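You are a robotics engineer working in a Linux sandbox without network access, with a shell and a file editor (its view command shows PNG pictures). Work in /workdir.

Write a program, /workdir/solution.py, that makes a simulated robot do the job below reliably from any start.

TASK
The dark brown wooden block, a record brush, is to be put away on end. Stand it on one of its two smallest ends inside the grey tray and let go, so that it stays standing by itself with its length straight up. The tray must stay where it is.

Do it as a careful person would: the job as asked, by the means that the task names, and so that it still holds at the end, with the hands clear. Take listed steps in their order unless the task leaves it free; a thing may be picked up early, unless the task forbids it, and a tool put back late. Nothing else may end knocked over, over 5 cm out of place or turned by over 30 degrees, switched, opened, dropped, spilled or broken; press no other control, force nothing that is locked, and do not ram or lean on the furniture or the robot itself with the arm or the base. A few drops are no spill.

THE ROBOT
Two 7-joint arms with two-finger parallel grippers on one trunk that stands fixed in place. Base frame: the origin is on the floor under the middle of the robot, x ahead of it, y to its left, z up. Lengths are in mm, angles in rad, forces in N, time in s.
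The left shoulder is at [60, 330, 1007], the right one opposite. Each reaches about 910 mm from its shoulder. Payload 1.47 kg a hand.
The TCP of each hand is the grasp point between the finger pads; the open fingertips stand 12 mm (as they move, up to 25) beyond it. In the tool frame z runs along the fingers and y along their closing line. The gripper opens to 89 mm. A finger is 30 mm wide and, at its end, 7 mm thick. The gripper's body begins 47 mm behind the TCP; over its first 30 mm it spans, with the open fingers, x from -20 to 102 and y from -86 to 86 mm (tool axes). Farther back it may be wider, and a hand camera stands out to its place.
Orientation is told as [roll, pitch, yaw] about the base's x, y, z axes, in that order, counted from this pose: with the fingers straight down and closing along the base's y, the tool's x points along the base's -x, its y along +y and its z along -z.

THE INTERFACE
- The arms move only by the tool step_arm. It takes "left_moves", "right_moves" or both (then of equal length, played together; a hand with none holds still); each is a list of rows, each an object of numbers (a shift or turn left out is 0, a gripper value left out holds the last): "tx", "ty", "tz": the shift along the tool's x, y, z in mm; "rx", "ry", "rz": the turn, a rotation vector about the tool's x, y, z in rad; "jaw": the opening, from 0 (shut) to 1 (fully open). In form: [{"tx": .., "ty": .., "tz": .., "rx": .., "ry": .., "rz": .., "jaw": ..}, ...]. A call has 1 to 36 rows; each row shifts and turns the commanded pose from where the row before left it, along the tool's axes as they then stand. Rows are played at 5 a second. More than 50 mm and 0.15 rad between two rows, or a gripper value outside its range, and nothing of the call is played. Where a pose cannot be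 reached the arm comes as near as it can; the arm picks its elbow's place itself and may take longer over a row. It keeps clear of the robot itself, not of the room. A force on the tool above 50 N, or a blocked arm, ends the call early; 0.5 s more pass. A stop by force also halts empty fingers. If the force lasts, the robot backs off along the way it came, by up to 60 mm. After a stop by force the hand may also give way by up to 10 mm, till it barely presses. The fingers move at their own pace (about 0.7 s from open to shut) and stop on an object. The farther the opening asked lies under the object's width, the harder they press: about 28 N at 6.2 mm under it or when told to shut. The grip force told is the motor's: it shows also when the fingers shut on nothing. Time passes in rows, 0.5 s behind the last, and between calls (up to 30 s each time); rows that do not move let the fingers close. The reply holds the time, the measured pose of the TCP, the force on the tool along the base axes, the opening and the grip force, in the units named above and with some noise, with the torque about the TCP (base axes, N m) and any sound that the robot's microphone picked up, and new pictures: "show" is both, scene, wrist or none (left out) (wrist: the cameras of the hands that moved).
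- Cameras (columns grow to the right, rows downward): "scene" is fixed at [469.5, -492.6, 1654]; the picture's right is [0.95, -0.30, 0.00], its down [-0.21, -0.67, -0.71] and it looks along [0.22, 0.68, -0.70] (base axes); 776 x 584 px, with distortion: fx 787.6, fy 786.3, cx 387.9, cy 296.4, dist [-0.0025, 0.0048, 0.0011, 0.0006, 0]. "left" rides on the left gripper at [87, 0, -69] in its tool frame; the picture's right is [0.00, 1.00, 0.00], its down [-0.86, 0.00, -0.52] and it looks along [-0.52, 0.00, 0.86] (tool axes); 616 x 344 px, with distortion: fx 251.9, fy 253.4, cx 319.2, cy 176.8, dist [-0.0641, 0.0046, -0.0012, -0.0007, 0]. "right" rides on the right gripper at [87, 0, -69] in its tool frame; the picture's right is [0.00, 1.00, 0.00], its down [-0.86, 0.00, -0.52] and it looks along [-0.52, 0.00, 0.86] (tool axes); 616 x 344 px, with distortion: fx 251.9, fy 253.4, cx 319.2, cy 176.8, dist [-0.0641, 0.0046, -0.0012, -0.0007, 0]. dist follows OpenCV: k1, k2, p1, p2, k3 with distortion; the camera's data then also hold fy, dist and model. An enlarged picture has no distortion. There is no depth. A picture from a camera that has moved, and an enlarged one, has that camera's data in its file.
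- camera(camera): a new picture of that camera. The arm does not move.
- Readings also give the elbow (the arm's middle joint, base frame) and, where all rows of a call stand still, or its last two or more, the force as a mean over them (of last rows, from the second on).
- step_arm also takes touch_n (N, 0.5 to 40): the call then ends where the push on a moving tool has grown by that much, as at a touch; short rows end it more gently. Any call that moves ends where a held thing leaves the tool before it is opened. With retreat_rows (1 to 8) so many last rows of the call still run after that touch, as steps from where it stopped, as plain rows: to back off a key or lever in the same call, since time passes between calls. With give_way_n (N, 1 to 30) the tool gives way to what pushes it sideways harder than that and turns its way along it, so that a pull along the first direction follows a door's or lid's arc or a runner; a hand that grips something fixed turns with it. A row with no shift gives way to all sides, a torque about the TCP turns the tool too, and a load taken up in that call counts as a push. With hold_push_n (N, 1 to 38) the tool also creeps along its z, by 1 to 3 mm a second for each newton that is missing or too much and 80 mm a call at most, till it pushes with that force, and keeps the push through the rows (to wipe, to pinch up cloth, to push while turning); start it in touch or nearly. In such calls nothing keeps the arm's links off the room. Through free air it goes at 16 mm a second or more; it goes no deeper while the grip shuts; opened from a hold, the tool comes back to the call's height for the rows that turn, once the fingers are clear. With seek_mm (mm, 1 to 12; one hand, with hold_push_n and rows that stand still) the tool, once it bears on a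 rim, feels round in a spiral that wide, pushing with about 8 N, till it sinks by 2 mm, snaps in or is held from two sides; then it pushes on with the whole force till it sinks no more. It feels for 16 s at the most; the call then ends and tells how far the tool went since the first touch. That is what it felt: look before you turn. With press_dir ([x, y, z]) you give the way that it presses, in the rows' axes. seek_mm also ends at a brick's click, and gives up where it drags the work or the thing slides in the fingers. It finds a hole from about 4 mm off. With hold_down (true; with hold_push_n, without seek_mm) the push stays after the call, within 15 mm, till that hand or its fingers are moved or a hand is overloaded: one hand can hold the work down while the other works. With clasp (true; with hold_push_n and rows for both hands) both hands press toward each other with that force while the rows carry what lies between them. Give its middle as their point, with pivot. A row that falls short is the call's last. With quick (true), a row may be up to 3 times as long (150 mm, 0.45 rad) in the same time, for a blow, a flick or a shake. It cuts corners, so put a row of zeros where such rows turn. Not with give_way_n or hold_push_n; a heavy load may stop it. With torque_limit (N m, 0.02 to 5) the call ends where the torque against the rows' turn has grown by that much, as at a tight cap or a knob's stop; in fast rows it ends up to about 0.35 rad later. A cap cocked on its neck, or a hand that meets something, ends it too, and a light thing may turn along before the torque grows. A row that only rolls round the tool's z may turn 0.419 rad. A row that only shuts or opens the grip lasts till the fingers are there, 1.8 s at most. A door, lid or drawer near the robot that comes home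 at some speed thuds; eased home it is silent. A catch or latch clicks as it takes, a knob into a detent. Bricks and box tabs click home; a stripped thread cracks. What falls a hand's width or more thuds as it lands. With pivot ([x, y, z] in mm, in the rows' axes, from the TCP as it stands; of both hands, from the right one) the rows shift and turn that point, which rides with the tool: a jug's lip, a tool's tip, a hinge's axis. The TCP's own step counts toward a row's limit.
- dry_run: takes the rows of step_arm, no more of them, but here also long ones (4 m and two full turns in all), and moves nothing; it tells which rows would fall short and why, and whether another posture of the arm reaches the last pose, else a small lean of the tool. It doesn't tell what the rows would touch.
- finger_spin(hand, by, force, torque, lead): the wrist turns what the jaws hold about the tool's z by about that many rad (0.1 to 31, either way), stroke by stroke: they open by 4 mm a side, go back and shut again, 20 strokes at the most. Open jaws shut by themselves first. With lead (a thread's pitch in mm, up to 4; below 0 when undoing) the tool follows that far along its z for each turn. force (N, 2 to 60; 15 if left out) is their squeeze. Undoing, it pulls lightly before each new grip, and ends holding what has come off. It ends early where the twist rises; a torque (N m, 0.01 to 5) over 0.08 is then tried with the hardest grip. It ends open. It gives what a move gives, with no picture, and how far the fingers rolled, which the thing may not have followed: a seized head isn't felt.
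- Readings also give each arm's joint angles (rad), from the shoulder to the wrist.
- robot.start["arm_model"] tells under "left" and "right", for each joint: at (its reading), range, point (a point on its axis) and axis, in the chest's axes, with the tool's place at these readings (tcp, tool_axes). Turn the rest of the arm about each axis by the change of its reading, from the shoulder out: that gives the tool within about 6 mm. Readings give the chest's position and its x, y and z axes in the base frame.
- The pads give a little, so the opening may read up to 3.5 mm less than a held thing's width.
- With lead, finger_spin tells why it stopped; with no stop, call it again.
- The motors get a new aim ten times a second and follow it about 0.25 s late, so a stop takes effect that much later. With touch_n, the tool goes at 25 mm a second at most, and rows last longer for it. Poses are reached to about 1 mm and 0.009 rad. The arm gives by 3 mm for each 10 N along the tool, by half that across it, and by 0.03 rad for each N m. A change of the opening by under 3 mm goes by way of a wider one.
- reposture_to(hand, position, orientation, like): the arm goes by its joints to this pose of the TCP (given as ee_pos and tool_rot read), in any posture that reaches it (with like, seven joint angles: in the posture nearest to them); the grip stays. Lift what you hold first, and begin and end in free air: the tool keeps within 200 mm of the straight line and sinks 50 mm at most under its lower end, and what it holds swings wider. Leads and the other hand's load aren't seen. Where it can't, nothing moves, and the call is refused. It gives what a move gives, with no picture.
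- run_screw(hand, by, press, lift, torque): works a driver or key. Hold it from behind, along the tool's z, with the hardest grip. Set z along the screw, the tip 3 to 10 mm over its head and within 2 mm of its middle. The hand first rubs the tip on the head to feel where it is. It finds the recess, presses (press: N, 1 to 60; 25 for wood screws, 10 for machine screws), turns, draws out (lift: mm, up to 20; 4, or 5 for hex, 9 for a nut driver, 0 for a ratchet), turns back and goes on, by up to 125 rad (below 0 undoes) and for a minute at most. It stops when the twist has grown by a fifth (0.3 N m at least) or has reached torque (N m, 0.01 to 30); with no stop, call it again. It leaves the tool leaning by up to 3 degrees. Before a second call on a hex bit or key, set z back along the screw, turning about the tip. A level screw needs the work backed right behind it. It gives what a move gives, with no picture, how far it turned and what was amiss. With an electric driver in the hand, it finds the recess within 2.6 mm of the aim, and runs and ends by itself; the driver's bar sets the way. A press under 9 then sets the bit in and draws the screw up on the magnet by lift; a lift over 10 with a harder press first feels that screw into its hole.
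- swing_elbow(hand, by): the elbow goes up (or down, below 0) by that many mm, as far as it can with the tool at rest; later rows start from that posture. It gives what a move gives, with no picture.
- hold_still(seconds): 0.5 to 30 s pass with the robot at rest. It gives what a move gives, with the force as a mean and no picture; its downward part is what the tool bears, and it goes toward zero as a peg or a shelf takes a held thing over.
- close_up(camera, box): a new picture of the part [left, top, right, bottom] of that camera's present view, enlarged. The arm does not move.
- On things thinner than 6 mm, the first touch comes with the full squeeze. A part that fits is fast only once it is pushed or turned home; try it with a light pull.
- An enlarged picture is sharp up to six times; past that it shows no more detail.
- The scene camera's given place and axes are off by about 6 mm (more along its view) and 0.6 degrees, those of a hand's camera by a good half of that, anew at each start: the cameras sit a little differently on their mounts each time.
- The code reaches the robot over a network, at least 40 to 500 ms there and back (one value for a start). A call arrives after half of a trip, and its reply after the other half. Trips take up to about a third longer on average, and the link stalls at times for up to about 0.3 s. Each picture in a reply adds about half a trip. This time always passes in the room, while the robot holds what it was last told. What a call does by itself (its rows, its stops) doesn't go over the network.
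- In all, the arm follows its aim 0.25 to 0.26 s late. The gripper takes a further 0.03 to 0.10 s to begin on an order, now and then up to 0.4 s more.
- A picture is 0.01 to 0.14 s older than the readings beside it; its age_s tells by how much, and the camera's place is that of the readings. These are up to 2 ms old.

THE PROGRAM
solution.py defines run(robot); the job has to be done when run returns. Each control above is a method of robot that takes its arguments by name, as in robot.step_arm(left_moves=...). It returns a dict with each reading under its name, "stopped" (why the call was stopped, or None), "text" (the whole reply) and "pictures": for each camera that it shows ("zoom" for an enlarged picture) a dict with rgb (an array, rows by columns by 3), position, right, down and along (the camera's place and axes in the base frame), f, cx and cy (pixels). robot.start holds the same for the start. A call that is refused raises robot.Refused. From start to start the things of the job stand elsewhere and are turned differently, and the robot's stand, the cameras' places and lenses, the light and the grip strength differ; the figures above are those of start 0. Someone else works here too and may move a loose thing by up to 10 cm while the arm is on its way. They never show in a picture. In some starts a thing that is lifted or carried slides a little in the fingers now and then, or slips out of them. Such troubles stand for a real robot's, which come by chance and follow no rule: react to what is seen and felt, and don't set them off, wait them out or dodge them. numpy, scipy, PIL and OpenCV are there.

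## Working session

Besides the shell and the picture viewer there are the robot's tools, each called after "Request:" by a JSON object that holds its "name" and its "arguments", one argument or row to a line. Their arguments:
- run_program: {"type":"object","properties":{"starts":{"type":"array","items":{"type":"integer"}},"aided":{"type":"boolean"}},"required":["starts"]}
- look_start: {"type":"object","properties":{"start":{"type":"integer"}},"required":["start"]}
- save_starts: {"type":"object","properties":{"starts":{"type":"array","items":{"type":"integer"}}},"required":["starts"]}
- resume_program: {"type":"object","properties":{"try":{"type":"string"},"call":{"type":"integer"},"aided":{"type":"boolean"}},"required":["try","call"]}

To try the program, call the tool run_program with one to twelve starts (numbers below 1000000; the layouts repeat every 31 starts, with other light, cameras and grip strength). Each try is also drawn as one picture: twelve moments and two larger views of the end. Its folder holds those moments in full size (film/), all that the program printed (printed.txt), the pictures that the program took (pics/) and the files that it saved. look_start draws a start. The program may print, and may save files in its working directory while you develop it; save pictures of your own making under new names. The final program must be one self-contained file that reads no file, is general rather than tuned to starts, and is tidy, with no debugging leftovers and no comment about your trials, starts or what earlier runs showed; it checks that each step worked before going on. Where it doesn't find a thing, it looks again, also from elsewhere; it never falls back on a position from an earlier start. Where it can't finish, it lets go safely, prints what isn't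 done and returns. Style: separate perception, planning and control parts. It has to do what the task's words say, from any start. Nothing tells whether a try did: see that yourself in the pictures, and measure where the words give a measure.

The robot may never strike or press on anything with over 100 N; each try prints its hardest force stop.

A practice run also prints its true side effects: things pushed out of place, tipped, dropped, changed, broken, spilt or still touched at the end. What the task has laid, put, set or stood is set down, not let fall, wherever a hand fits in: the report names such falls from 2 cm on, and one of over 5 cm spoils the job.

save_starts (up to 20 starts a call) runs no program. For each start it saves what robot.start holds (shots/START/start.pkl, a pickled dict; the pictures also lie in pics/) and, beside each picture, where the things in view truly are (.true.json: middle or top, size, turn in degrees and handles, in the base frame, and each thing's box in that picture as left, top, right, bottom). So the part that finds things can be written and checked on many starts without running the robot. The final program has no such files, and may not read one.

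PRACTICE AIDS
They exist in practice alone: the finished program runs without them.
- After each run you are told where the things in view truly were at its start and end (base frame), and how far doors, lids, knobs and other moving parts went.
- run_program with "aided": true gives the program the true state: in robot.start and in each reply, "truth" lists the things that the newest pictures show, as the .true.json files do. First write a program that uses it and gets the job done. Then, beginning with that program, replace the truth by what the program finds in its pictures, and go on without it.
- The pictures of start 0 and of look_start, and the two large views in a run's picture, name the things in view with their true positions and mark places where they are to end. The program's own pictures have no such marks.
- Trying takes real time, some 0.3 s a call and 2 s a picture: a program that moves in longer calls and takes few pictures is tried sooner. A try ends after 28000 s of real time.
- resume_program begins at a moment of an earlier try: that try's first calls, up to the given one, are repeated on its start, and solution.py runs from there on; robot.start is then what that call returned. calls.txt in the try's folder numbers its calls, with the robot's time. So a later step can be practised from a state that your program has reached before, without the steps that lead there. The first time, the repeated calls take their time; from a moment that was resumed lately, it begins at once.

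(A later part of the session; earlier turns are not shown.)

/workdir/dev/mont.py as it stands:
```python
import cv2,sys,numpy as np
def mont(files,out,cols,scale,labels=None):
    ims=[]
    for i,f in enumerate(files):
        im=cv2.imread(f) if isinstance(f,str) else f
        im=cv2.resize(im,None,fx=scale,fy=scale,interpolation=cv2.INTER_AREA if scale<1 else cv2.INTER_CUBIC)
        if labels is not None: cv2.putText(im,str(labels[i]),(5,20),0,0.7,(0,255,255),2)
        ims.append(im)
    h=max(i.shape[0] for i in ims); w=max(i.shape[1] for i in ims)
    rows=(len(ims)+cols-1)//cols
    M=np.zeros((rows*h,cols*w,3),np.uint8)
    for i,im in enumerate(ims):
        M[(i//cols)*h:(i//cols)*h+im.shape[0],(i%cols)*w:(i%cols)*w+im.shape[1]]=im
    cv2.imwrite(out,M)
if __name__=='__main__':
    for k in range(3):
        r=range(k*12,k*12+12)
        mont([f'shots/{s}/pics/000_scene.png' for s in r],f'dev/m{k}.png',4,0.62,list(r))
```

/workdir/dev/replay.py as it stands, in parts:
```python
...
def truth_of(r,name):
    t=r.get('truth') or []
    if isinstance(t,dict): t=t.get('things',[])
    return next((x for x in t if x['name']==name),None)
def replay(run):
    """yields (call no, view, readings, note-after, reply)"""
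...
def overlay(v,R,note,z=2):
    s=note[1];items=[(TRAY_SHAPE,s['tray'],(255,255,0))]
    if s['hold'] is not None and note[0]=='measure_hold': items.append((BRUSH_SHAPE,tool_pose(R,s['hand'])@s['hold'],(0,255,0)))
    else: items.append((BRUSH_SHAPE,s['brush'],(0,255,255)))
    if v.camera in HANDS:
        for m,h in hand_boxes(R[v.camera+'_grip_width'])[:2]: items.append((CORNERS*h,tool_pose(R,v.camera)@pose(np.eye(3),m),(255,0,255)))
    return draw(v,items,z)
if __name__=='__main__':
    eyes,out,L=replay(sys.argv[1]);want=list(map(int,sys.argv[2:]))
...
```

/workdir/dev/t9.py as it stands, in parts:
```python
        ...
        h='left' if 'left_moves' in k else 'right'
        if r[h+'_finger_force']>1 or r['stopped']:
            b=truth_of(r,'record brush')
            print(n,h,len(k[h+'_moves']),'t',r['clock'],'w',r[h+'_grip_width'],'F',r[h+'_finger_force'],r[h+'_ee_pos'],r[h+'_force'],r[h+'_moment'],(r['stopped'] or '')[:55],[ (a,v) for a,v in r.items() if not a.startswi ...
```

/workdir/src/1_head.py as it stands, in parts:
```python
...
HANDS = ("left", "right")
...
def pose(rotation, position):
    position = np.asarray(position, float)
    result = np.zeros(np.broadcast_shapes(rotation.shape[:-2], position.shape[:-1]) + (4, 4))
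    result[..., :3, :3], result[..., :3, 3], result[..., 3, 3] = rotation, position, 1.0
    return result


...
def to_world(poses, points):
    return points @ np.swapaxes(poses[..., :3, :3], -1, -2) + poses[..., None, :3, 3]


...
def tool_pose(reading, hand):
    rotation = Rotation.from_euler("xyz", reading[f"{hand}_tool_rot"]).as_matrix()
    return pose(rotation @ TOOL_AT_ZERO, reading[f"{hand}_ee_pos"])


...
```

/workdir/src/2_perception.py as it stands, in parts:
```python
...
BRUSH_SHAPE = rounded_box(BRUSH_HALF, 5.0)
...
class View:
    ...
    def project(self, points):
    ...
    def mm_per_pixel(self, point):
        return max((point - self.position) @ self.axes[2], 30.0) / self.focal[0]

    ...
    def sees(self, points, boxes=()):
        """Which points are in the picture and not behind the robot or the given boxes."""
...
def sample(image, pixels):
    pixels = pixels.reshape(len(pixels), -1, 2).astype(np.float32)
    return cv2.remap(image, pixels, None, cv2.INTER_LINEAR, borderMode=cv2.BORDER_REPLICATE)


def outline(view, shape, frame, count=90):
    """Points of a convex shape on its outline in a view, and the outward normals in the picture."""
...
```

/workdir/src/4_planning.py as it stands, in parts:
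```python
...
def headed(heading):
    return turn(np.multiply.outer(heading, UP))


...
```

View /workdir/dev/m5.png

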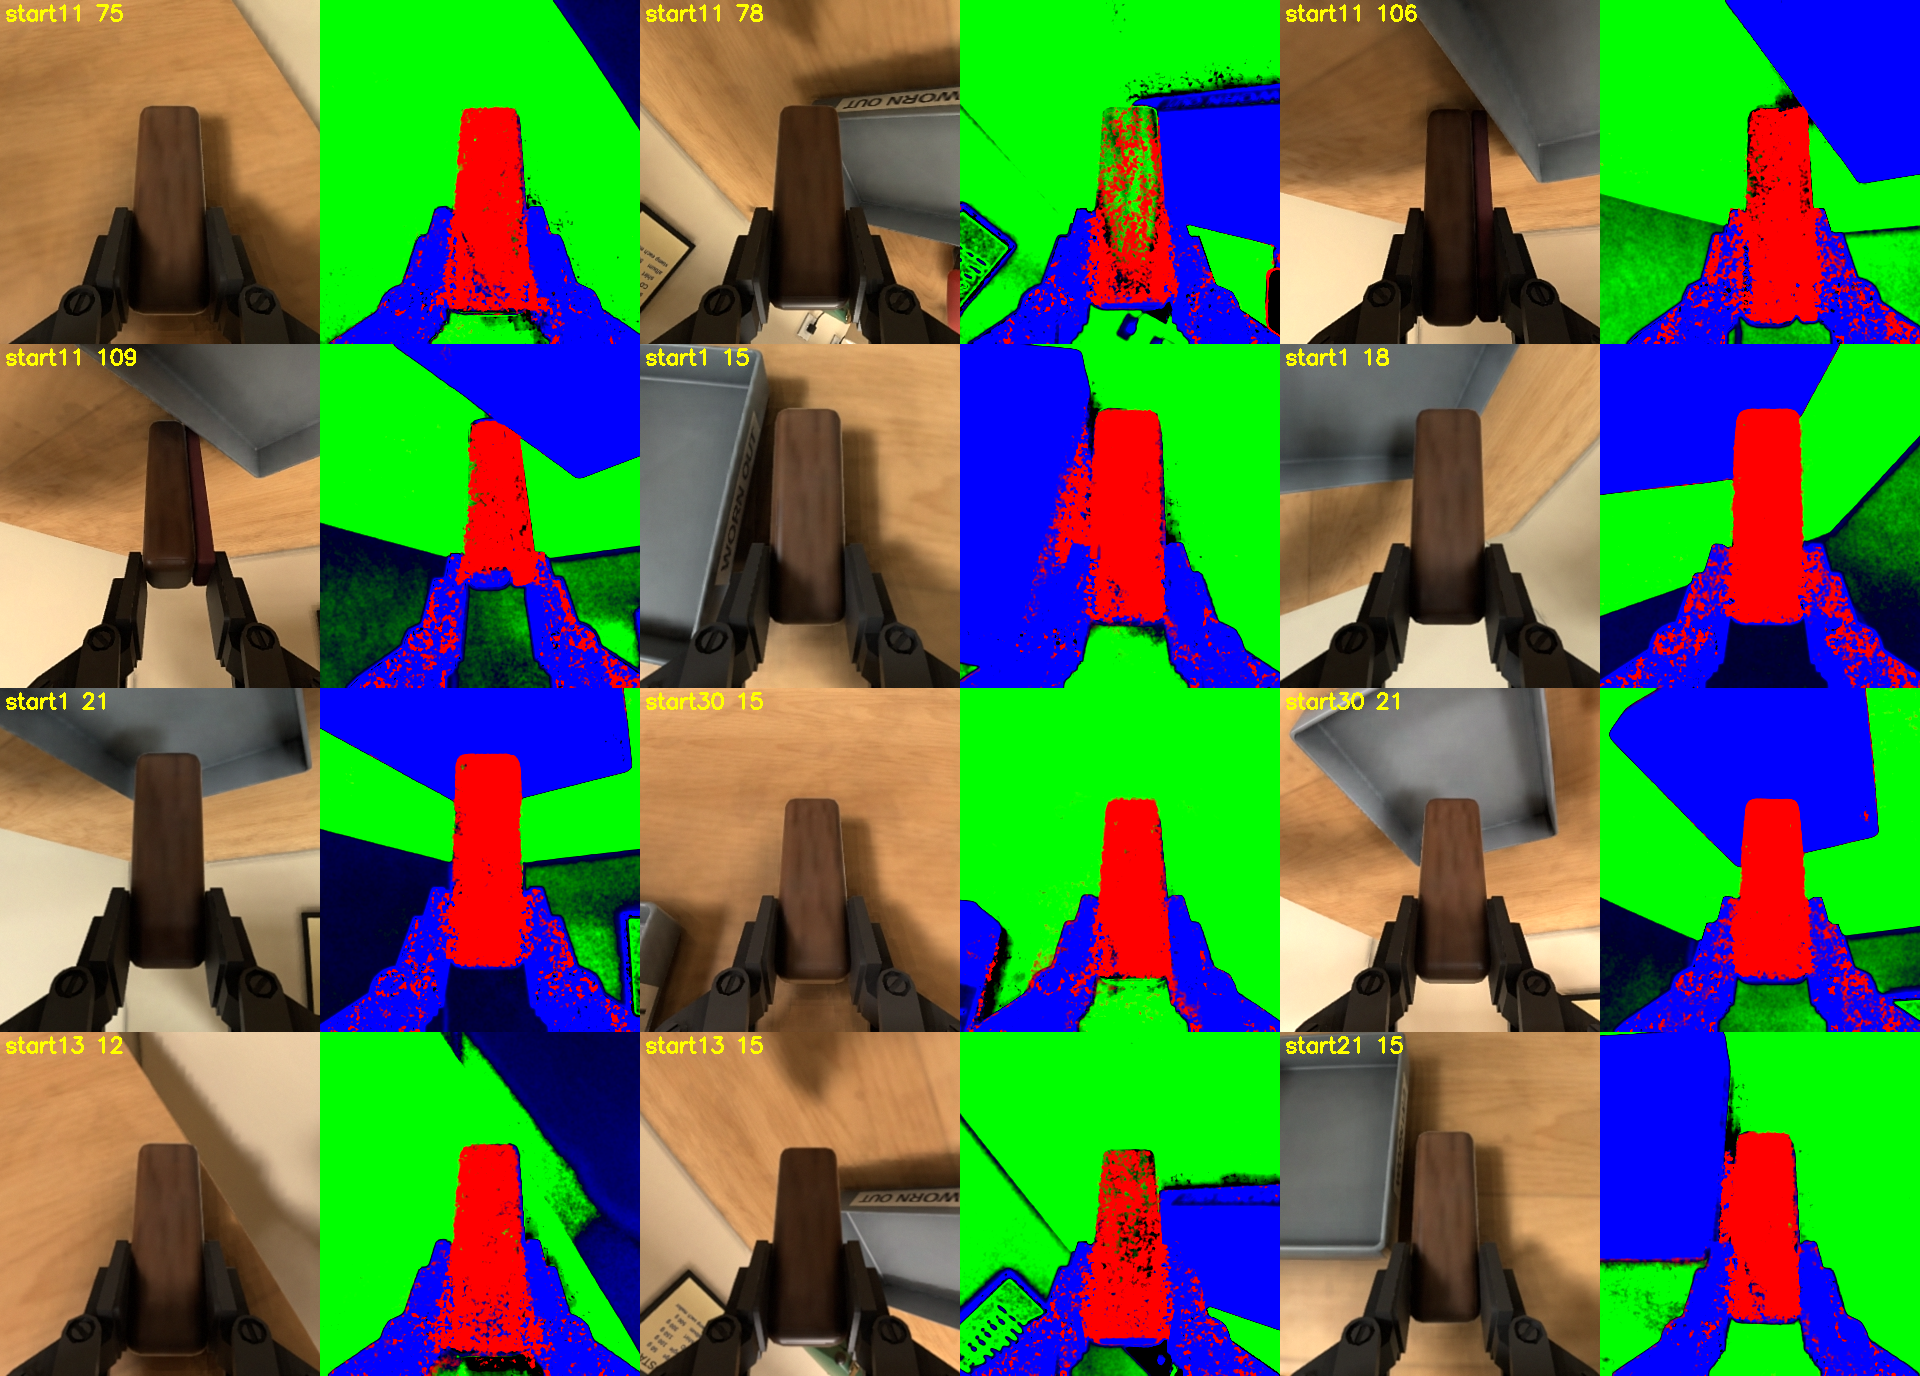

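```bash
cd /workdir/dev && cat > labels.py <<'E'
from replay import *
def true_brush(r,R,state):
    """true pose from truth; rotation from yaw when lying, or from the tool's motion since the pinch"""
    t=truth_of(r,'record brush')
    if t is None: return None
    h=next((h for h in HANDS if R[h+'_finger_force']>5 and R[h+'_grip_width']>25),None)
    if h is None:
        state.clear()
        if t['tilt']==0: return pose(headed(np.radians(t['yaw'])),t['centre'])
        return None
    tool=tool_pose(R,h)
    if 'H' not in state:
        if t['tilt']>1: state['H']=None
        else:
            yaw=np.arctan2(tool[1,2],tool[0,2]);B=pose(headed(yaw),t['centre']);H=np.linalg.inv(tool)@B;H[1,3]=0;state['H']=H
    if state['H'] is None: return None
    B=tool@state['H']
    return B if np.linalg.norm(B[:3,3]-t['centre'])<4 else None
def features(v,wood):
    logs=np.log(cv2.GaussianBlur(v.rgb,(0,0),0.7)+4)
    c=np.dstack([logs[...,0]-logs[...,1],logs[...,2]-logs[...,1],logs.mean(2)])-wood
    return np.dstack([1.35*c[...,0]+c[...,1],c[...,1]-c[...,0],c[...,2]]).astype('f4')
def labelled(runs):
    for run in runs:
        eyes,out,L=replay(run);state={}
        for n,v,R,note,r in out:
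            B=true_brush(r,R,state)
            yield run,n,v,R,r,B,eyes
if __name__=='__main__':
    runs=[p.split('/')[-2] for p in sorted(glob.glob('/workdir/runs/*/log.pkl')) if p.split('/')[-2]>='006']
    I=[];O=[]
    for run,n,v,R,r,B,eyes in labelled(runs):
        if B is None or v.camera=='scene' or v.mm_per_pixel(B[:3,3])>1.3: continue
        f=features(v,v.wood);p,nn=outline(v,BRUSH_SHAPE,B);w=to_world(B,p);k=v.sees(w)
        if k.sum()<10: continue
        px=v.project(w[k]);s=1/v.mm_per_pixel(B[:3,3])
        I.append(sample(f,px-7*s*nn[k])[:,0]);O.append(sample(f,px+6*s*nn[k])[:,0])
    I=np.concatenate(I);O=np.concatenate(O);ims=[]
    for (a,x0,xs),(b,y0,ys) in (((0,.35,900),(2,.5,200)),((0,.35,900),(1,.9,400)),((1,.6,500),(2,.5,200))):
        im=np.full((650,640,3),255,'u1')
        for g in np.arange(-1,1.1,.1): x=int((g+x0)*xs);cv2.line(im,(x,0),(x,700),(220,220,220));cv2.putText(im,'%.1f'%g,(x,15),0,.4,(0,0,0))
        for g in np.arange(-3,1.1,.25): y=int((y0-g)*ys);cv2.line(im,(0,y),(700,y),(220,220,220));cv2.putText(im,'%.2f'%g,(0,y),0,.4,(0,0,0))
        for A,col in((O,(0,170,0)),(I,(0,0,255))):
            for q in A: cv2.circle(im,(int((q[a]+x0)*xs),int((y0-q[b])*ys)),1,col,-1)
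        ims.append(im)
    mont(ims,'m5.png',3,1,['ruddy-light','ruddy-grey','grey-light'])
E
sed -i 's/            for v in eyes.views(r\[.pictures.\],R): out.append((n,v,dict(R),note,r))/            for v in eyes.views(r["pictures"],R): v.wood=eyes.wood[v.camera];out.append((n,v,dict(R),note,r))/' replay.py; python3 labels.py
```

```text
(no output)
```

View /workdir/dev/m5.png

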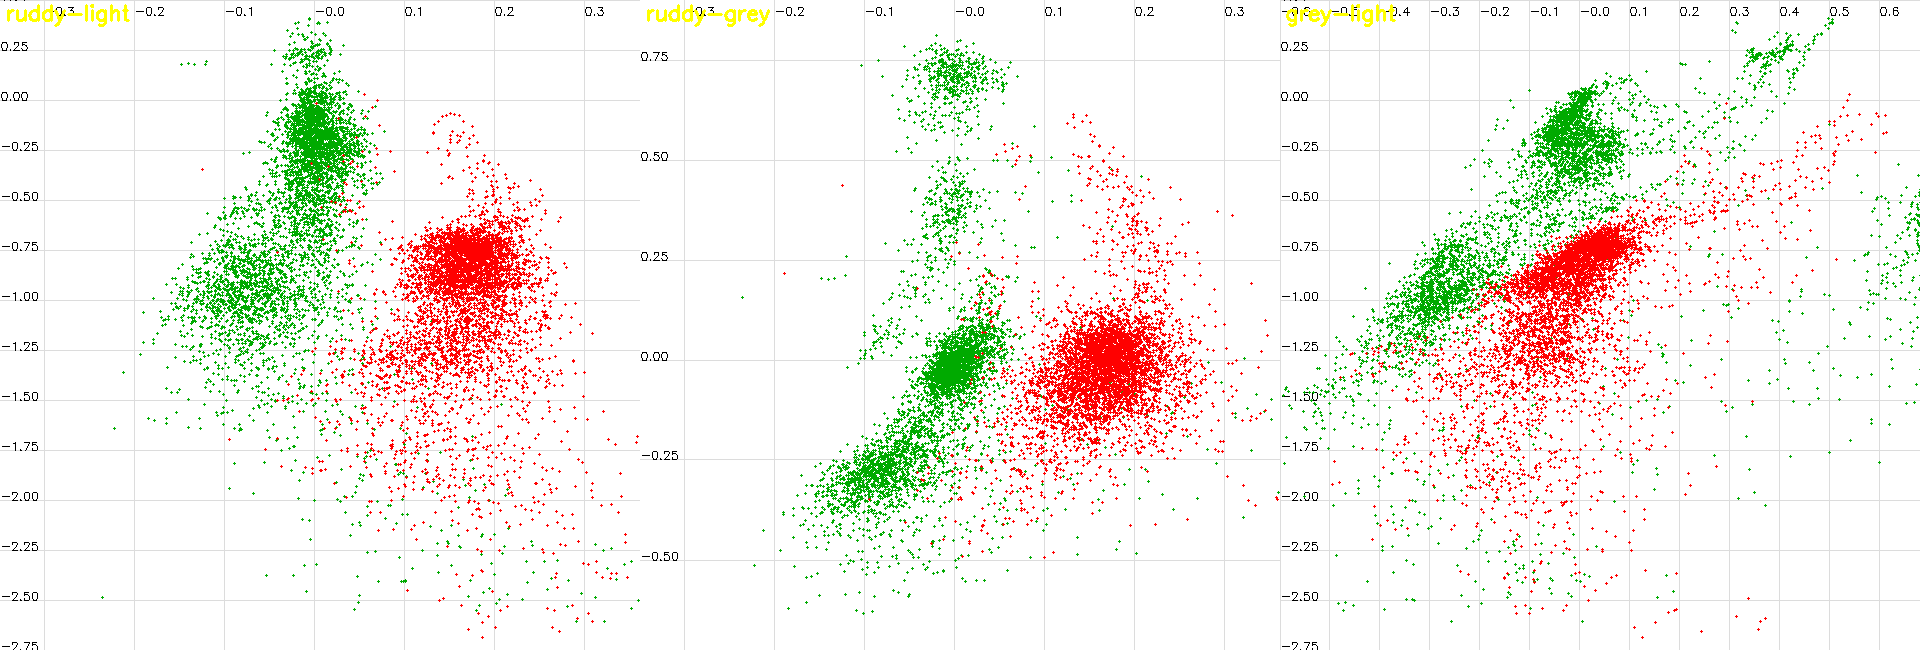

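```bash
cd /workdir; wc -l src/*; cat src/1_head.py
```

```text
  242 src/1_head.py
  294 src/2_perception.py
  209 src/3_perception.py
  281 src/4_planning.py
  343 src/5_control.py
 1369 total
"""Stand the record brush on end inside the grey tray.

The brush is gripped near one end with the fingers slanted along it, so that a half roll of the
wrist turns it upright. A brush that the arm cannot meet squarely is pinched askew, which swings
it into line; if that hold is poor, the brush is drawn to a better place and gripped anew.

Parts: geometry, robot model, perception, planning, control. Units are mm, rad and N. A pose is a
4 x 4 matrix in the base frame; most functions also take stacks of poses.
"""
from dataclasses import dataclass
from itertools import product

import cv2
import numpy as np
from scipy import ndimage
from scipy.spatial.transform import Rotation

BRUSH_HALF = np.array([52.0, 17.0, 16.0])
TRAY_HALF = np.array([80.0, 70.0, 15.0])
TRAY_WALL = 3.0
TRAY_FLOOR = 4.0
JAW_SPAN = 89.0
HANDS = ("left", "right")
UP = np.array([0.0, 0.0, 1.0])


# =============================================================================================
# Geometry
# =============================================================================================

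CORNERS = np.array(list(product((-1.0, 1.0), repeat=3)))


def unit(vectors):
    return vectors / np.maximum(np.linalg.norm(vectors, axis=-1, keepdims=True), 1e-9)


def turn(rotvec):
    """Rotation matrices of rotation vectors."""
    rotvec = np.array(rotvec, float)
    return Rotation.from_rotvec(rotvec.reshape(-1, 3)).as_matrix().reshape(rotvec.shape + (3,))


def rotvec_of(rotation):
    return Rotation.from_matrix(rotation.reshape(-1, 3, 3)).as_rotvec().reshape(rotation.shape[:-1])


def pose(rotation, position):
    position = np.asarray(position, float)
    result = np.zeros(np.broadcast_shapes(rotation.shape[:-2], position.shape[:-1]) + (4, 4))
    result[..., :3, :3], result[..., :3, 3], result[..., 3, 3] = rotation, position, 1.0
    return result


def shifted(poses, offset):
    return pose(poses[..., :3, :3], poses[..., :3, 3] + offset)


def to_world(poses, points):
    return points @ np.swapaxes(poses[..., :3, :3], -1, -2) + poses[..., None, :3, 3]


def to_local(frame, points):
    return (points - frame[:3, 3]) @ frame[:3, :3]


def gap_between(a, b):
    """Distance and angle between poses."""
    angle = rotvec_of(np.swapaxes(a[..., :3, :3], -1, -2) @ b[..., :3, :3])
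    return np.linalg.norm(a[..., :3, 3] - b[..., :3, 3], axis=-1), np.linalg.norm(angle, axis=-1)


def blend(a, b, shares):
    """Poses at the given shares of the straight way from a to b."""
    shares = np.asarray(shares, float)[:, None]
    rotation = a[:3, :3] @ turn(shares * rotvec_of(a[:3, :3].T @ b[:3, :3]))
    return pose(rotation, a[:3, 3] + shares * (b[:3, 3] - a[:3, 3]))


def subdivide(poses, step, angle):
    """The poses after the first, with more put in between so that no step is too long."""
    parts = []
    for a, b in zip(poses[:-1], poses[1:]):
        distance, swing = gap_between(a, b)
        count = int(max(1, np.ceil(distance / step), np.ceil(swing / angle)))
        parts.append(blend(a, b, np.arange(1, count + 1) / count))
    return np.concatenate(parts)


def box_distance(points, half):
    """Signed distance of points from a box (or rectangle) about the origin."""
    beyond = np.abs(points) - half
    return np.linalg.norm(np.maximum(beyond, 0), axis=-1) + np.minimum(beyond.max(axis=-1), 0)


def box_points(half, spacing, faces=False):
    """Points along the edges of a box about the origin, or all over its faces."""
    axes = [np.linspace(-1, 1, int(np.ceil(2 * h / spacing)) + 1) for h in half]
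    grid = np.array(list(product(*axes)))
    return half * grid[(np.abs(grid) == 1).sum(axis=1) >= (1 if faces else 2)]


def rounded_box(half, radii):
    """Vertices of a box whose edges are rounded, by one radius or by one for each axis."""
    bulges = unit(np.array(list(product((0.0, 1.0), repeat=3)))[1:])
    return (CORNERS[:, None] * (half + np.multiply(radii, bulges - 1))).reshape(-1, 3)


def ramp(values, zero_at, one_at):
    return np.clip((values - zero_at) / (one_at - zero_at), 0.0, 1.0)


# =============================================================================================
# Robot model
# =============================================================================================

TOOL_AT_ZERO = np.diag([-1.0, 1.0, -1.0])
FINGER_HALF_WIDTH = 15.0


def tool_pose(reading, hand):
    rotation = Rotation.from_euler("xyz", reading[f"{hand}_tool_rot"]).as_matrix()
    return pose(rotation @ TOOL_AT_ZERO, reading[f"{hand}_ee_pos"])


def fingertip_reach(opening):
    """How far the fingertips stand beyond the TCP; they swing forward as they close."""
    return np.sqrt(55.0 ** 2 - (opening / 2 - 9.0) ** 2) - 30.0


def hand_boxes(opening):
    """The hand as boxes (middle, half size) in the tool frame; the first two are the pads."""
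    inner, tip = opening / 2, fingertip_reach(opening)
    finger = [(FINGER_HALF_WIDTH, inner, inner + 7, tip - 37, tip),
              (10, inner + 7, inner + 14, tip - 37, tip - 16),
              (16, inner + 1, inner + 21, tip - 52, tip - 37),
              (16, inner + 1, inner + 33, tip - 70, tip - 52),
              (10, 30, 56 + opening / 3, tip - 102, tip - 66)]
    spans = [(-x, x, *sorted((side * y0, side * y1)), z0, z1)
             for x, y0, y1, z0, z1 in finger for side in (-1, 1)]
    spans += [(-22, 22, -53, 53, -80, -47), (-32, 32, -53, 53, -115, -80),   # body
              (-39, 39, -53, 53, -175, -115), (-58, -30, -16, 16, -132, -72),
              (74, 102, -15, 15, -80, -60), (80, 113, -15, 15, -100, -76),   # camera
              (32, 80, -6, 6, -122, -86)]
    spans = np.array(spans, float).reshape(-1, 3, 2)
    return list(zip(spans.mean(axis=2), (spans[..., 1] - spans[..., 0]) / 2))


def hand_points(opening):
    """Points on the hand in the tool frame, densest on the fingers."""
    return np.concatenate([middle + box_points(half, 8.0 if i < 6 else 18.0, faces=i < 2)
                           for i, (middle, half) in enumerate(hand_boxes(opening))])


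class ArmModel:
    """Kinematics and rough shape of one arm, for stacks of postures."""

    def __init__(self, start, hand):
        model = start["arm_model"][hand]
        chest = pose(np.array(start["chest axes"]).T, start["chest position"])
        self.zero = np.array(model["at"])
        self.low, self.high = np.array(model["range"]).T
        self.points = to_world(chest, np.array(model["point"]))
        self.axes = unit(np.array(model["axis"]) @ chest[:3, :3].T)
        self.tool = chest @ pose(np.array(model["tool_axes"]).T, model["tcp"])
        self.shoulder, elbow, wrist = self.points[[1, 3, 4]]
        self.length = np.linalg.norm(elbow - self.shoulder) + np.linalg.norm(wrist - elbow)
        offset = to_local(self.tool, wrist)
        self.wrist_back, self.wrist_aside = -offset[2], np.hypot(offset[0], offset[1])

    def forward(self, joints):
        """Tool poses, and the points and axes of the joints."""
        moved, points, axes = pose(np.eye(3), np.zeros((len(joints), 3))), [], []
        for point, axis, angle in zip(self.points, self.axes, (joints - self.zero).T):
            points.append(to_world(moved, point[None])[:, 0])
            axes.append(moved[:, :3, :3] @ axis)
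            rotation = turn(angle[:, None] * axis)
            moved = moved @ pose(rotation, point - rotation @ point)
        return moved @ self.tool, np.stack(points, axis=1), np.stack(axes, axis=1)

    def solve(self, targets, joints, rounds=60):
        """Postures near the given ones for the target poses, and by how much each misses."""
        joints = np.array(np.broadcast_to(joints, (len(targets), 7)))
        for _ in range(rounds):
            tool, points, axes = self.forward(joints)
            twist = rotvec_of(targets[:, :3, :3] @ np.swapaxes(tool[:, :3, :3], 1, 2))
            error = np.concatenate([targets[:, :3, 3] - tool[:, :3, 3], 200 * twist], axis=1)
            miss = np.linalg.norm(error, axis=1)
            if miss.max() < 0.3:
                break
            sweep = np.concatenate([np.cross(axes, tool[:, None, :3, 3] - points), 200 * axes], 2)
            damped = np.swapaxes(sweep, 1, 2) @ sweep + 30 * np.eye(6)
            step = (sweep @ np.linalg.solve(damped, error[..., None]))[..., 0]
            step /= np.maximum(1, np.abs(step).max(axis=1, keepdims=True) / 0.2)
            joints = np.clip(joints + step, self.low + 0.04, self.high - 0.04)
        return joints, miss

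    def follow(self, paths, joints):
        """Postures along each of a stack of paths, and the worst miss of each."""
        postures, worst = [], np.zeros(len(paths))
        for targets in np.swapaxes(paths, 0, 1):
            joints, miss = self.solve(targets, joints, rounds=12)
            postures.append(joints)
            worst = np.maximum(worst, miss)
        return np.stack(postures, axis=1), worst

    def elbow_up(self, targets):
        """Postures with the elbow high, to begin the search for the target poses from."""
        towards = targets[:, :3, 3] - self.shoulder
        joints = np.tile([0.0, 0.8, 0.0, 1.3, 0.0, 0.4, 0.0], (len(targets), 1))
        joints[:, 0] = np.arctan2(towards[:, 1], towards[:, 0]) * self.axes[0, 2]
        tool, _, axes = self.forward(joints)
        have, want = tool[:, :3, 0], targets[:, :3, 0]
        joints[:, 6] = np.arctan2((np.cross(have, want) * axes[:, 6]).sum(1), (have * want).sum(1))
        return np.clip(joints, self.low + 0.1, self.high - 0.1)

    def slack(self, targets):
        """By how much the arm falls short of its full stretch at the target poses."""
        towards = targets[..., :3, 3] - self.shoulder
        along = (towards * targets[..., :3, 2]).sum(axis=-1)
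        across = np.sqrt(np.maximum((towards ** 2).sum(axis=-1) - along ** 2, 0))
        return self.length - np.hypot(along - self.wrist_back, across - self.wrist_aside)

    def spheres(self, joints):
        """Middles and radii of spheres that cover the links."""
        tool, points, axes = self.forward(joints)
        shoulder, elbow, wrist = points[:, 1], points[:, 3], points[:, 4]
        upper, hinge, pivot = points[:, 2] - shoulder, axes[:, 3], axes[:, 5]
        fore = axes[:, 4] * np.sign((axes[:, 4] * (wrist - elbow)).sum(axis=1, keepdims=True))
        flange, fingers = points[:, 6], tool[:, :3, 2]
        cover = [(shoulder + upper * share, 54) for share in (0.2, 0.45, 0.7)]
        cover += [(elbow + hinge * side, 48) for side in (-5, 45, 95)]
        cover += [((elbow + wrist - fore * 265) / 2 + hinge * 105, 40)]
        cover += [(wrist - fore * 265 + hinge * side, 48) for side in (45, 85)]
        cover += [(wrist - fore * back, 48) for back in (275, 235, 195, 160)]
        cover += [(wrist - fore * 115 + pivot * 30, 42), (wrist - fore * 60 + pivot * 55, 40)]
        cover += [(wrist + pivot * side, 43) for side in (-5, 30, 62)]
        cover += [(flange - fingers * back, 41) for back in (20, 65, 110)]
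        cover += [((wrist + flange - fingers * 50) / 2, 42)]
        return np.stack([middle for middle, _ in cover], axis=1), np.array([r for _, r in cover])
```

```bash
cd /workdir; cat src/2_perception.py
```

```text
# =============================================================================================
# Perception
# =============================================================================================

BRUSH_SHAPE = rounded_box(BRUSH_HALF, 5.0)
TRAY_SHAPE = rounded_box(TRAY_HALF, (6.0, 6.0, 1.5))
ON_END = turn([0.0, np.pi / 2, 0.0])
SLIDE = np.eye(6)[[0, 1, 5]]
SLIDE_AND_RISE = np.eye(6)[[0, 1, 2, 5]]
FREE = np.eye(6)


def tray_walls(tray):
    """The tray's walls as boxes (pose, half size)."""
    walls = []
    for axis, side in product((0, 1), (-1, 1)):
        middle, half = np.zeros(3), TRAY_HALF.copy()
        middle[axis], half[axis] = side * (TRAY_HALF[axis] - TRAY_WALL / 2), TRAY_WALL / 2
        walls.append((shifted(tray, tray[:3, :3] @ middle), half))
    return walls


def colour_maps(rgb, wood):
    """How much each pixel looks like desk, brush, tray or finger, and the desk's own colour.

    Colours are log ratios taken relative to the desk's wood, which cancels the camera's cast and
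    exposure. The given wood colour serves when too little of the desk is in the picture.
    """
    logs = np.log(cv2.GaussianBlur(rgb.astype(np.float32), (0, 0), 0.7) + 4)
    colour = np.dstack([logs[..., 0] - logs[..., 1], logs[..., 2] - logs[..., 1], logs.mean(2)])
    red, blue, light = np.moveaxis(colour, 2, 0)
    woody = (red > 0.19) & (red < 0.45) & (blue > -0.65) & (blue < -0.28)
    if wood is not None:
        woody &= np.abs(1.35 * (red - wood[0]) + blue - wood[1]) < 0.08
    if woody.mean() > 0.04:
        wood = np.median(colour[woody & (light >= np.median(light[woody]))], axis=0)
    red, blue, light = np.moveaxis(colour - ((0.3, -0.44, 4.4) if wood is None else wood), 2, 0)
    ruddy, grey = 1.35 * red + blue, blue - red - 0.35 * light
    brush = (ramp(ruddy, 0.04, 0.12) * ramp(ruddy + 0.5 * light, 0.35, 0.25)
             * ramp(light, -0.1, -0.35) * ramp(red, -0.17, -0.1))
    maps = {
        "desk": ramp(np.abs(ruddy + 0.04), 0.16, 0.1) * ramp(grey, 0.32, 0.24)
        * ramp(light, -1.5, -1.2),
        "brush": brush,
        "tray": ramp(grey, 0.28, 0.52) * ramp(np.abs(ruddy), 0.24, 0.14) * ramp(light, 0.7, 0.5)
        * (1 - brush),
        "finger": ramp(light, -0.2, -0.9),
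    }
    return {name: value.astype(np.float32) for name, value in maps.items()}, wood


class View:
    """One picture: its camera, its colour maps, and the parts of the robot that may hide things."""

    def __init__(self, camera, picture, maps, boxes, spheres):
        self.camera, self.maps, self.boxes, self.spheres = camera, maps, boxes, spheres
        self.rgb = picture["rgb"].astype(np.float32)
        self.axes = np.array([picture["right"], picture["down"], picture["along"]], float)
        self.nominal = np.array(picture["position"], float)
        self.position = self.nominal
        self.focal = np.array([picture["f"], picture.get("fy", picture["f"])])
        self.centre = np.array([picture["cx"], picture["cy"]])
        self.dist = np.array(picture.get("dist", np.zeros(5)), float)

    def correct(self, offset):
        """Move the camera from its given place by an offset along its own axes."""
        self.position = self.nominal + offset @ self.axes

    def plane(self, points):
        local = (points - self.position) @ self.axes.T
        return local[..., :2] / np.maximum(local[..., 2:], 1.0)

    def project(self, points):
        x, y = np.moveaxis(np.clip(self.plane(points), -1.8, 1.8), -1, 0)
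        k1, k2, p1, p2, k3 = self.dist
        r2 = x * x + y * y
        gain = 1 + r2 * (k1 + r2 * (k2 + r2 * k3))
        bent = [x * gain + 2 * p1 * x * y + p2 * (r2 + 2 * x * x),
                y * gain + 2 * p2 * x * y + p1 * (r2 + 2 * y * y)]
        return np.stack(bent, axis=-1) * self.focal + self.centre

    def rays(self, pixels):
        flat = ((pixels - self.centre) / self.focal).reshape(-1, 1, 2)
        flat = cv2.undistortPoints(flat, np.eye(3), self.dist)[:, 0]
        return unit(np.c_[flat, np.ones(len(flat))] @ self.axes)

    def onto_level(self, pixels, height):
        rays = self.rays(pixels)
        return self.position + rays * (height - self.position[2]) / np.minimum(rays[:, 2:], -0.05)

    def mm_per_pixel(self, point):
        return max((point - self.position) @ self.axes[2], 30.0) / self.focal[0]

    def frames(self, points):
        pixels = self.project(points)
        within = (pixels > 3) & (pixels < np.array(self.rgb.shape[1::-1]) - 4)
        return within.all(axis=-1) & ((points - self.position) @ self.axes[2] > 30)

    def sees(self, points, boxes=()):
        """Which points are in the picture and not behind the robot or the given boxes."""
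        seen, sight = self.frames(points), points - self.position
        for frame, half in (*self.boxes, *boxes):
            origin, way = to_local(frame, self.position), sight @ frame[:3, :3] + 1e-9
            ends = np.stack([(-half - origin) / way, (half - origin) / way])
            enter, leave = ends.min(axis=0).max(axis=1), ends.max(axis=0).min(axis=1)
            seen &= ~((enter < leave) & (enter > 0) & (enter < 1))
        middles, radii = self.spheres
        share = np.clip(sight @ (middles - self.position).T / (sight ** 2).sum(1)[:, None], 0, 1)
        passing = self.position + share[..., None] * sight[:, None] - middles
        return seen & (np.linalg.norm(passing, axis=2) > radii).all(axis=1)

    def silhouettes(self, boxes):
        """A mask of the pixels that the boxes (pose, half size) cover."""
        mask = np.zeros(self.rgb.shape[:2], np.uint8)
        for frame, half in boxes:
            corners = to_world(frame, CORNERS * half)
            if ((corners - self.position) @ self.axes[2]).min() > 5:
                cv2.fillConvexPoly(mask, cv2.convexHull(self.project(corners).astype(np.int32)), 1)
        return mask

    def blobs(self, name):
        """Pixel lists of the largest patches of one colour class, the robot's hands left out."""
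        mask = (self.maps[name] > 0.5) & (self.silhouettes(self.boxes) == 0)
        mask = cv2.morphologyEx(mask.astype(np.uint8), cv2.MORPH_OPEN, np.ones((3, 3), np.uint8))
        count, labels, stats, _ = cv2.connectedComponentsWithStats(mask)
        largest = sorted(range(1, count), key=lambda i: -stats[i, cv2.CC_STAT_AREA])[:8]
        return [np.argwhere(labels == i)[:, ::-1].astype(float) for i in largest
                if stats[i, cv2.CC_STAT_AREA] >= 60]


def sample(image, pixels):
    pixels = pixels.reshape(len(pixels), -1, 2).astype(np.float32)
    return cv2.remap(image, pixels, None, cv2.INTER_LINEAR, borderMode=cv2.BORDER_REPLICATE)


def outline(view, shape, frame, count=90):
    """Points of a convex shape on its outline in a view, and the outward normals in the picture."""
    flat = view.plane(to_world(frame, shape)).astype(np.float32)
    ring = cv2.convexHull(flat, returnPoints=False).ravel()
    ring = np.r_[ring, ring[0]]
    run = np.r_[0, np.cumsum(np.linalg.norm(np.diff(flat[ring], axis=0), axis=1))]
    stations = (np.arange(count) + 0.5) / count * run[-1]
    edge = np.clip(np.searchsorted(run, stations) - 1, 0, len(ring) - 2)
    a, b = shape[ring[edge]], shape[ring[edge + 1]]
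    points = a + (b - a) * ((stations - run[edge]) / np.maximum(np.diff(run)[edge], 1e-9))[:, None]
    tangent = view.project(to_world(frame, points + 0.01 * (b - a)))
    tangent = unit(tangent - view.project(to_world(frame, points)))
    return points, np.c_[tangent[:, 1], -tangent[:, 0]]


def find_edges(view, name, pixels, normals, span):
    """How far along each normal a colour class ends, in pixels, and whether it clearly does."""
    width = 4
    reach = int(np.ceil(span)) + width
    offsets = np.arange(-reach, reach + 1.0)
    values = sample(view.maps[name], pixels[:, None] + offsets[:, None] * normals[:, None])
    means = np.lib.stride_tricks.sliding_window_view(values, width, axis=1).mean(axis=2)
    drop = means[:, :-width - 1] - means[:, width + 1:]
    offsets = offsets[width:-width]
    best = (drop - 0.25 * (offsets / max(span, 1.0)) ** 2).argmax(axis=1)
    rough, clear = offsets[best], drop[np.arange(len(best)), best] > 0.4
    near = rough[:, None] + np.arange(-3, 3.01, 0.5)
    colours = sample(view.rgb, pixels[:, None] + near[..., None] * normals[:, None])
    contrast = unit(colours[:, -3:].mean(axis=1) - colours[:, :3].mean(axis=1))
    slope = np.maximum((np.diff(colours, axis=1) * contrast[:, None]).sum(axis=2), 1e-6)
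    slope = np.maximum(slope - 0.4 * slope.max(axis=1, keepdims=True), 0)
    return (slope * (near[:, 1:] - 0.25)).sum(axis=1) / slope.sum(axis=1), clear


def moved_by(frame, motion):
    """A pose after a shift and a turn about its middle; the turn is given as mm at 50 mm."""
    return pose(turn(motion[3:] / 50.0) @ frame[:3, :3], frame[:3, 3] + motion[:3])


def robust_step(slopes, errors, weights, scale):
    """The least-squares step that heeds errors far beyond the scale less and less."""
    step = np.zeros(slopes.shape[1])
    for _ in range(4):
        heeded = slopes.T * weights / (1 + ((errors - slopes @ step) / scale) ** 2)
        damping = 0.003 * weights.sum() * np.eye(len(step))
        step = np.linalg.solve(heeded @ slopes + damping, heeded @ errors)
    return step


def edge_errors(view, name, points, normals, frame, freedoms, span):
    """Errors in mm between outline points and the picture's edges, and how motions change them."""
    scale = view.mm_per_pixel(frame[:3, 3])
    pixels = view.project(to_world(frame, points))
    offsets, clear = find_edges(view, name, pixels, normals, max(span / scale, 2.0))
    slopes = [((view.project(to_world(moved_by(frame, motion), points)) - pixels) * normals).sum(1)
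              for motion in freedoms]
    return scale * np.array(slopes).T[clear], scale * offsets[clear]


def fit_shape(views, name, shape, frame, freedoms, boxes=(), spans=(24, 16, 10, 6, 4, 3, 3)):
    """Move a shape, in the given freedoms, till its outline lies on the edges in the views."""
    for span in spans:
        slopes, errors, weights = [], [], []
        for view in views:
            points, normals = outline(view, shape, frame)
            seen = view.sees(to_world(frame, points), boxes)
            if seen.sum() >= 8:
                slope, error = edge_errors(view, name, points[seen], normals[seen], frame,
                                           freedoms, span)
                distance = np.linalg.norm(frame[:3, 3] - view.position)
                slopes.append(slope)
                errors.append(error)
                weights.append(np.full(len(error), (200.0 / (distance + 50.0)) ** 2))
        if sum(map(len, errors)) < 8:
            break
        step = robust_step(*map(np.concatenate, (slopes, errors, weights)), span / 3)
        frame = moved_by(frame, step @ freedoms)
    return frame


def agreement(views, name, shape, frame, boxes=(), tolerance=2.0):
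    """How well the views bear out a shape at a pose, from 0 to 1."""
    borne, shown = 0.0, 0.0
    for view in views:
        points, normals = outline(view, shape, frame)
        seen = view.sees(to_world(frame, points), boxes)
        inner = to_world(frame, np.concatenate([points * 0.75, points * 0.4]))
        scale = view.mm_per_pixel(frame[:3, 3])
        nearer = inner + unit(view.position - inner) * BRUSH_HALF[1]
        inner = inner[view.sees(nearer, boxes)]
        if seen.sum() < 8 or not len(inner):
            continue
        allowed = max(tolerance + 0.003 * np.linalg.norm(frame[:3, 3] - view.position), scale)
        pixels = view.project(to_world(frame, points[seen]))
        offsets, clear = find_edges(view, name, pixels, normals[seen], 2 * allowed / scale)
        filled = sample(view.maps[name], view.project(inner)).mean()
        borne += filled * (clear * ramp(np.abs(offsets) * scale, 1.5 * allowed, allowed / 2)).sum()
        shown += seen.sum()
    return borne / (shown + 10.0)


def finger_offset(views_and_hands):
    """How far a hand camera sits from its given place, judged by where it shows the fingertips."""
    offset = np.zeros(3)
    for span in (6, 4, 3, 2, 2):
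        slopes, errors = [], []
        for view, tool, opening in views_and_hands:
            view.correct(offset)
            for middle, half in hand_boxes(opening)[:2]:
                frame = tool @ pose(np.eye(3), middle)
                points, normals = outline(view, CORNERS * half, frame)
                at_tip = points[:, 2] > half[2] - 16
                inward = points[:, 1] * np.sign(middle[1]) < 0
                bare = at_tip | (inward & (points[:, 2] > 4 - half[2]))
                slope, error = edge_errors(view, "finger", points[bare], normals[bare], frame,
                                           np.c_[-view.axes, np.zeros((3, 3))], span)
                slopes.append(slope)
                errors.append(error)
        slopes, errors = np.concatenate(slopes), np.concatenate(errors)
        if len(errors) < 30:
            return np.zeros(3)
        offset = offset + robust_step(slopes, errors, np.ones(len(errors)), span / 3)
    return offset


def level_guess(view, pixels, height):
    """The middle and the yaw of a patch, taken to lie level at a height."""
    points = view.onto_level(pixels[::max(1, len(pixels) // 600)], height)
    (x, y), (length, width), degrees = cv2.minAreaRect(points[:, :2].astype(np.float32))
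    return np.array([x, y, height]), np.radians(degrees + 90 * (length < width))


def find_tray(views):
    """The tray's pose, or None. Its height follows from its size in the pictures."""
    best, best_score = None, 0.4
    for view in views:
        for pixels in view.blobs("tray"):
            ray = view.rays(pixels.mean(axis=0))[0]
            solid_angle = len(pixels) / view.focal.prod() * (ray @ view.axes[2]) ** 3
            length, width, height = 2 * TRAY_HALF
            facing = length * width * abs(ray[2]) + 1.2 * length * height * np.hypot(*ray[:2])
            middle = view.position + ray * np.sqrt(facing / solid_angle)
            if ray[2] > -0.2 or not 500 < middle[2] < 1100 or np.hypot(*middle[:2]) > 1100:
                continue
            middle, yaw = level_guess(view, pixels, middle[2])
            for quarter in (0, np.pi / 2):
                tray = fit_shape([view], "tray", TRAY_SHAPE, pose(turn(UP * (yaw + quarter)), middle),
                                 SLIDE_AND_RISE)
                if agreement([view], "tray", TRAY_SHAPE, tray) < 0.5:
                    continue
                own = [fit_shape([v], "tray", TRAY_SHAPE, tray, SLIDE) for v in views]
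                score = np.mean([agreement([v], "tray", TRAY_SHAPE, frame)
                                 for v, frame in zip(views, own) if v.sees(frame[None, :3, 3])[0]]
                                or [0.0])
                if score > best_score:
                    best, best_score = tray, score
    return None if best is None else fit_shape(views, "tray", TRAY_SHAPE, best, SLIDE_AND_RISE)
```

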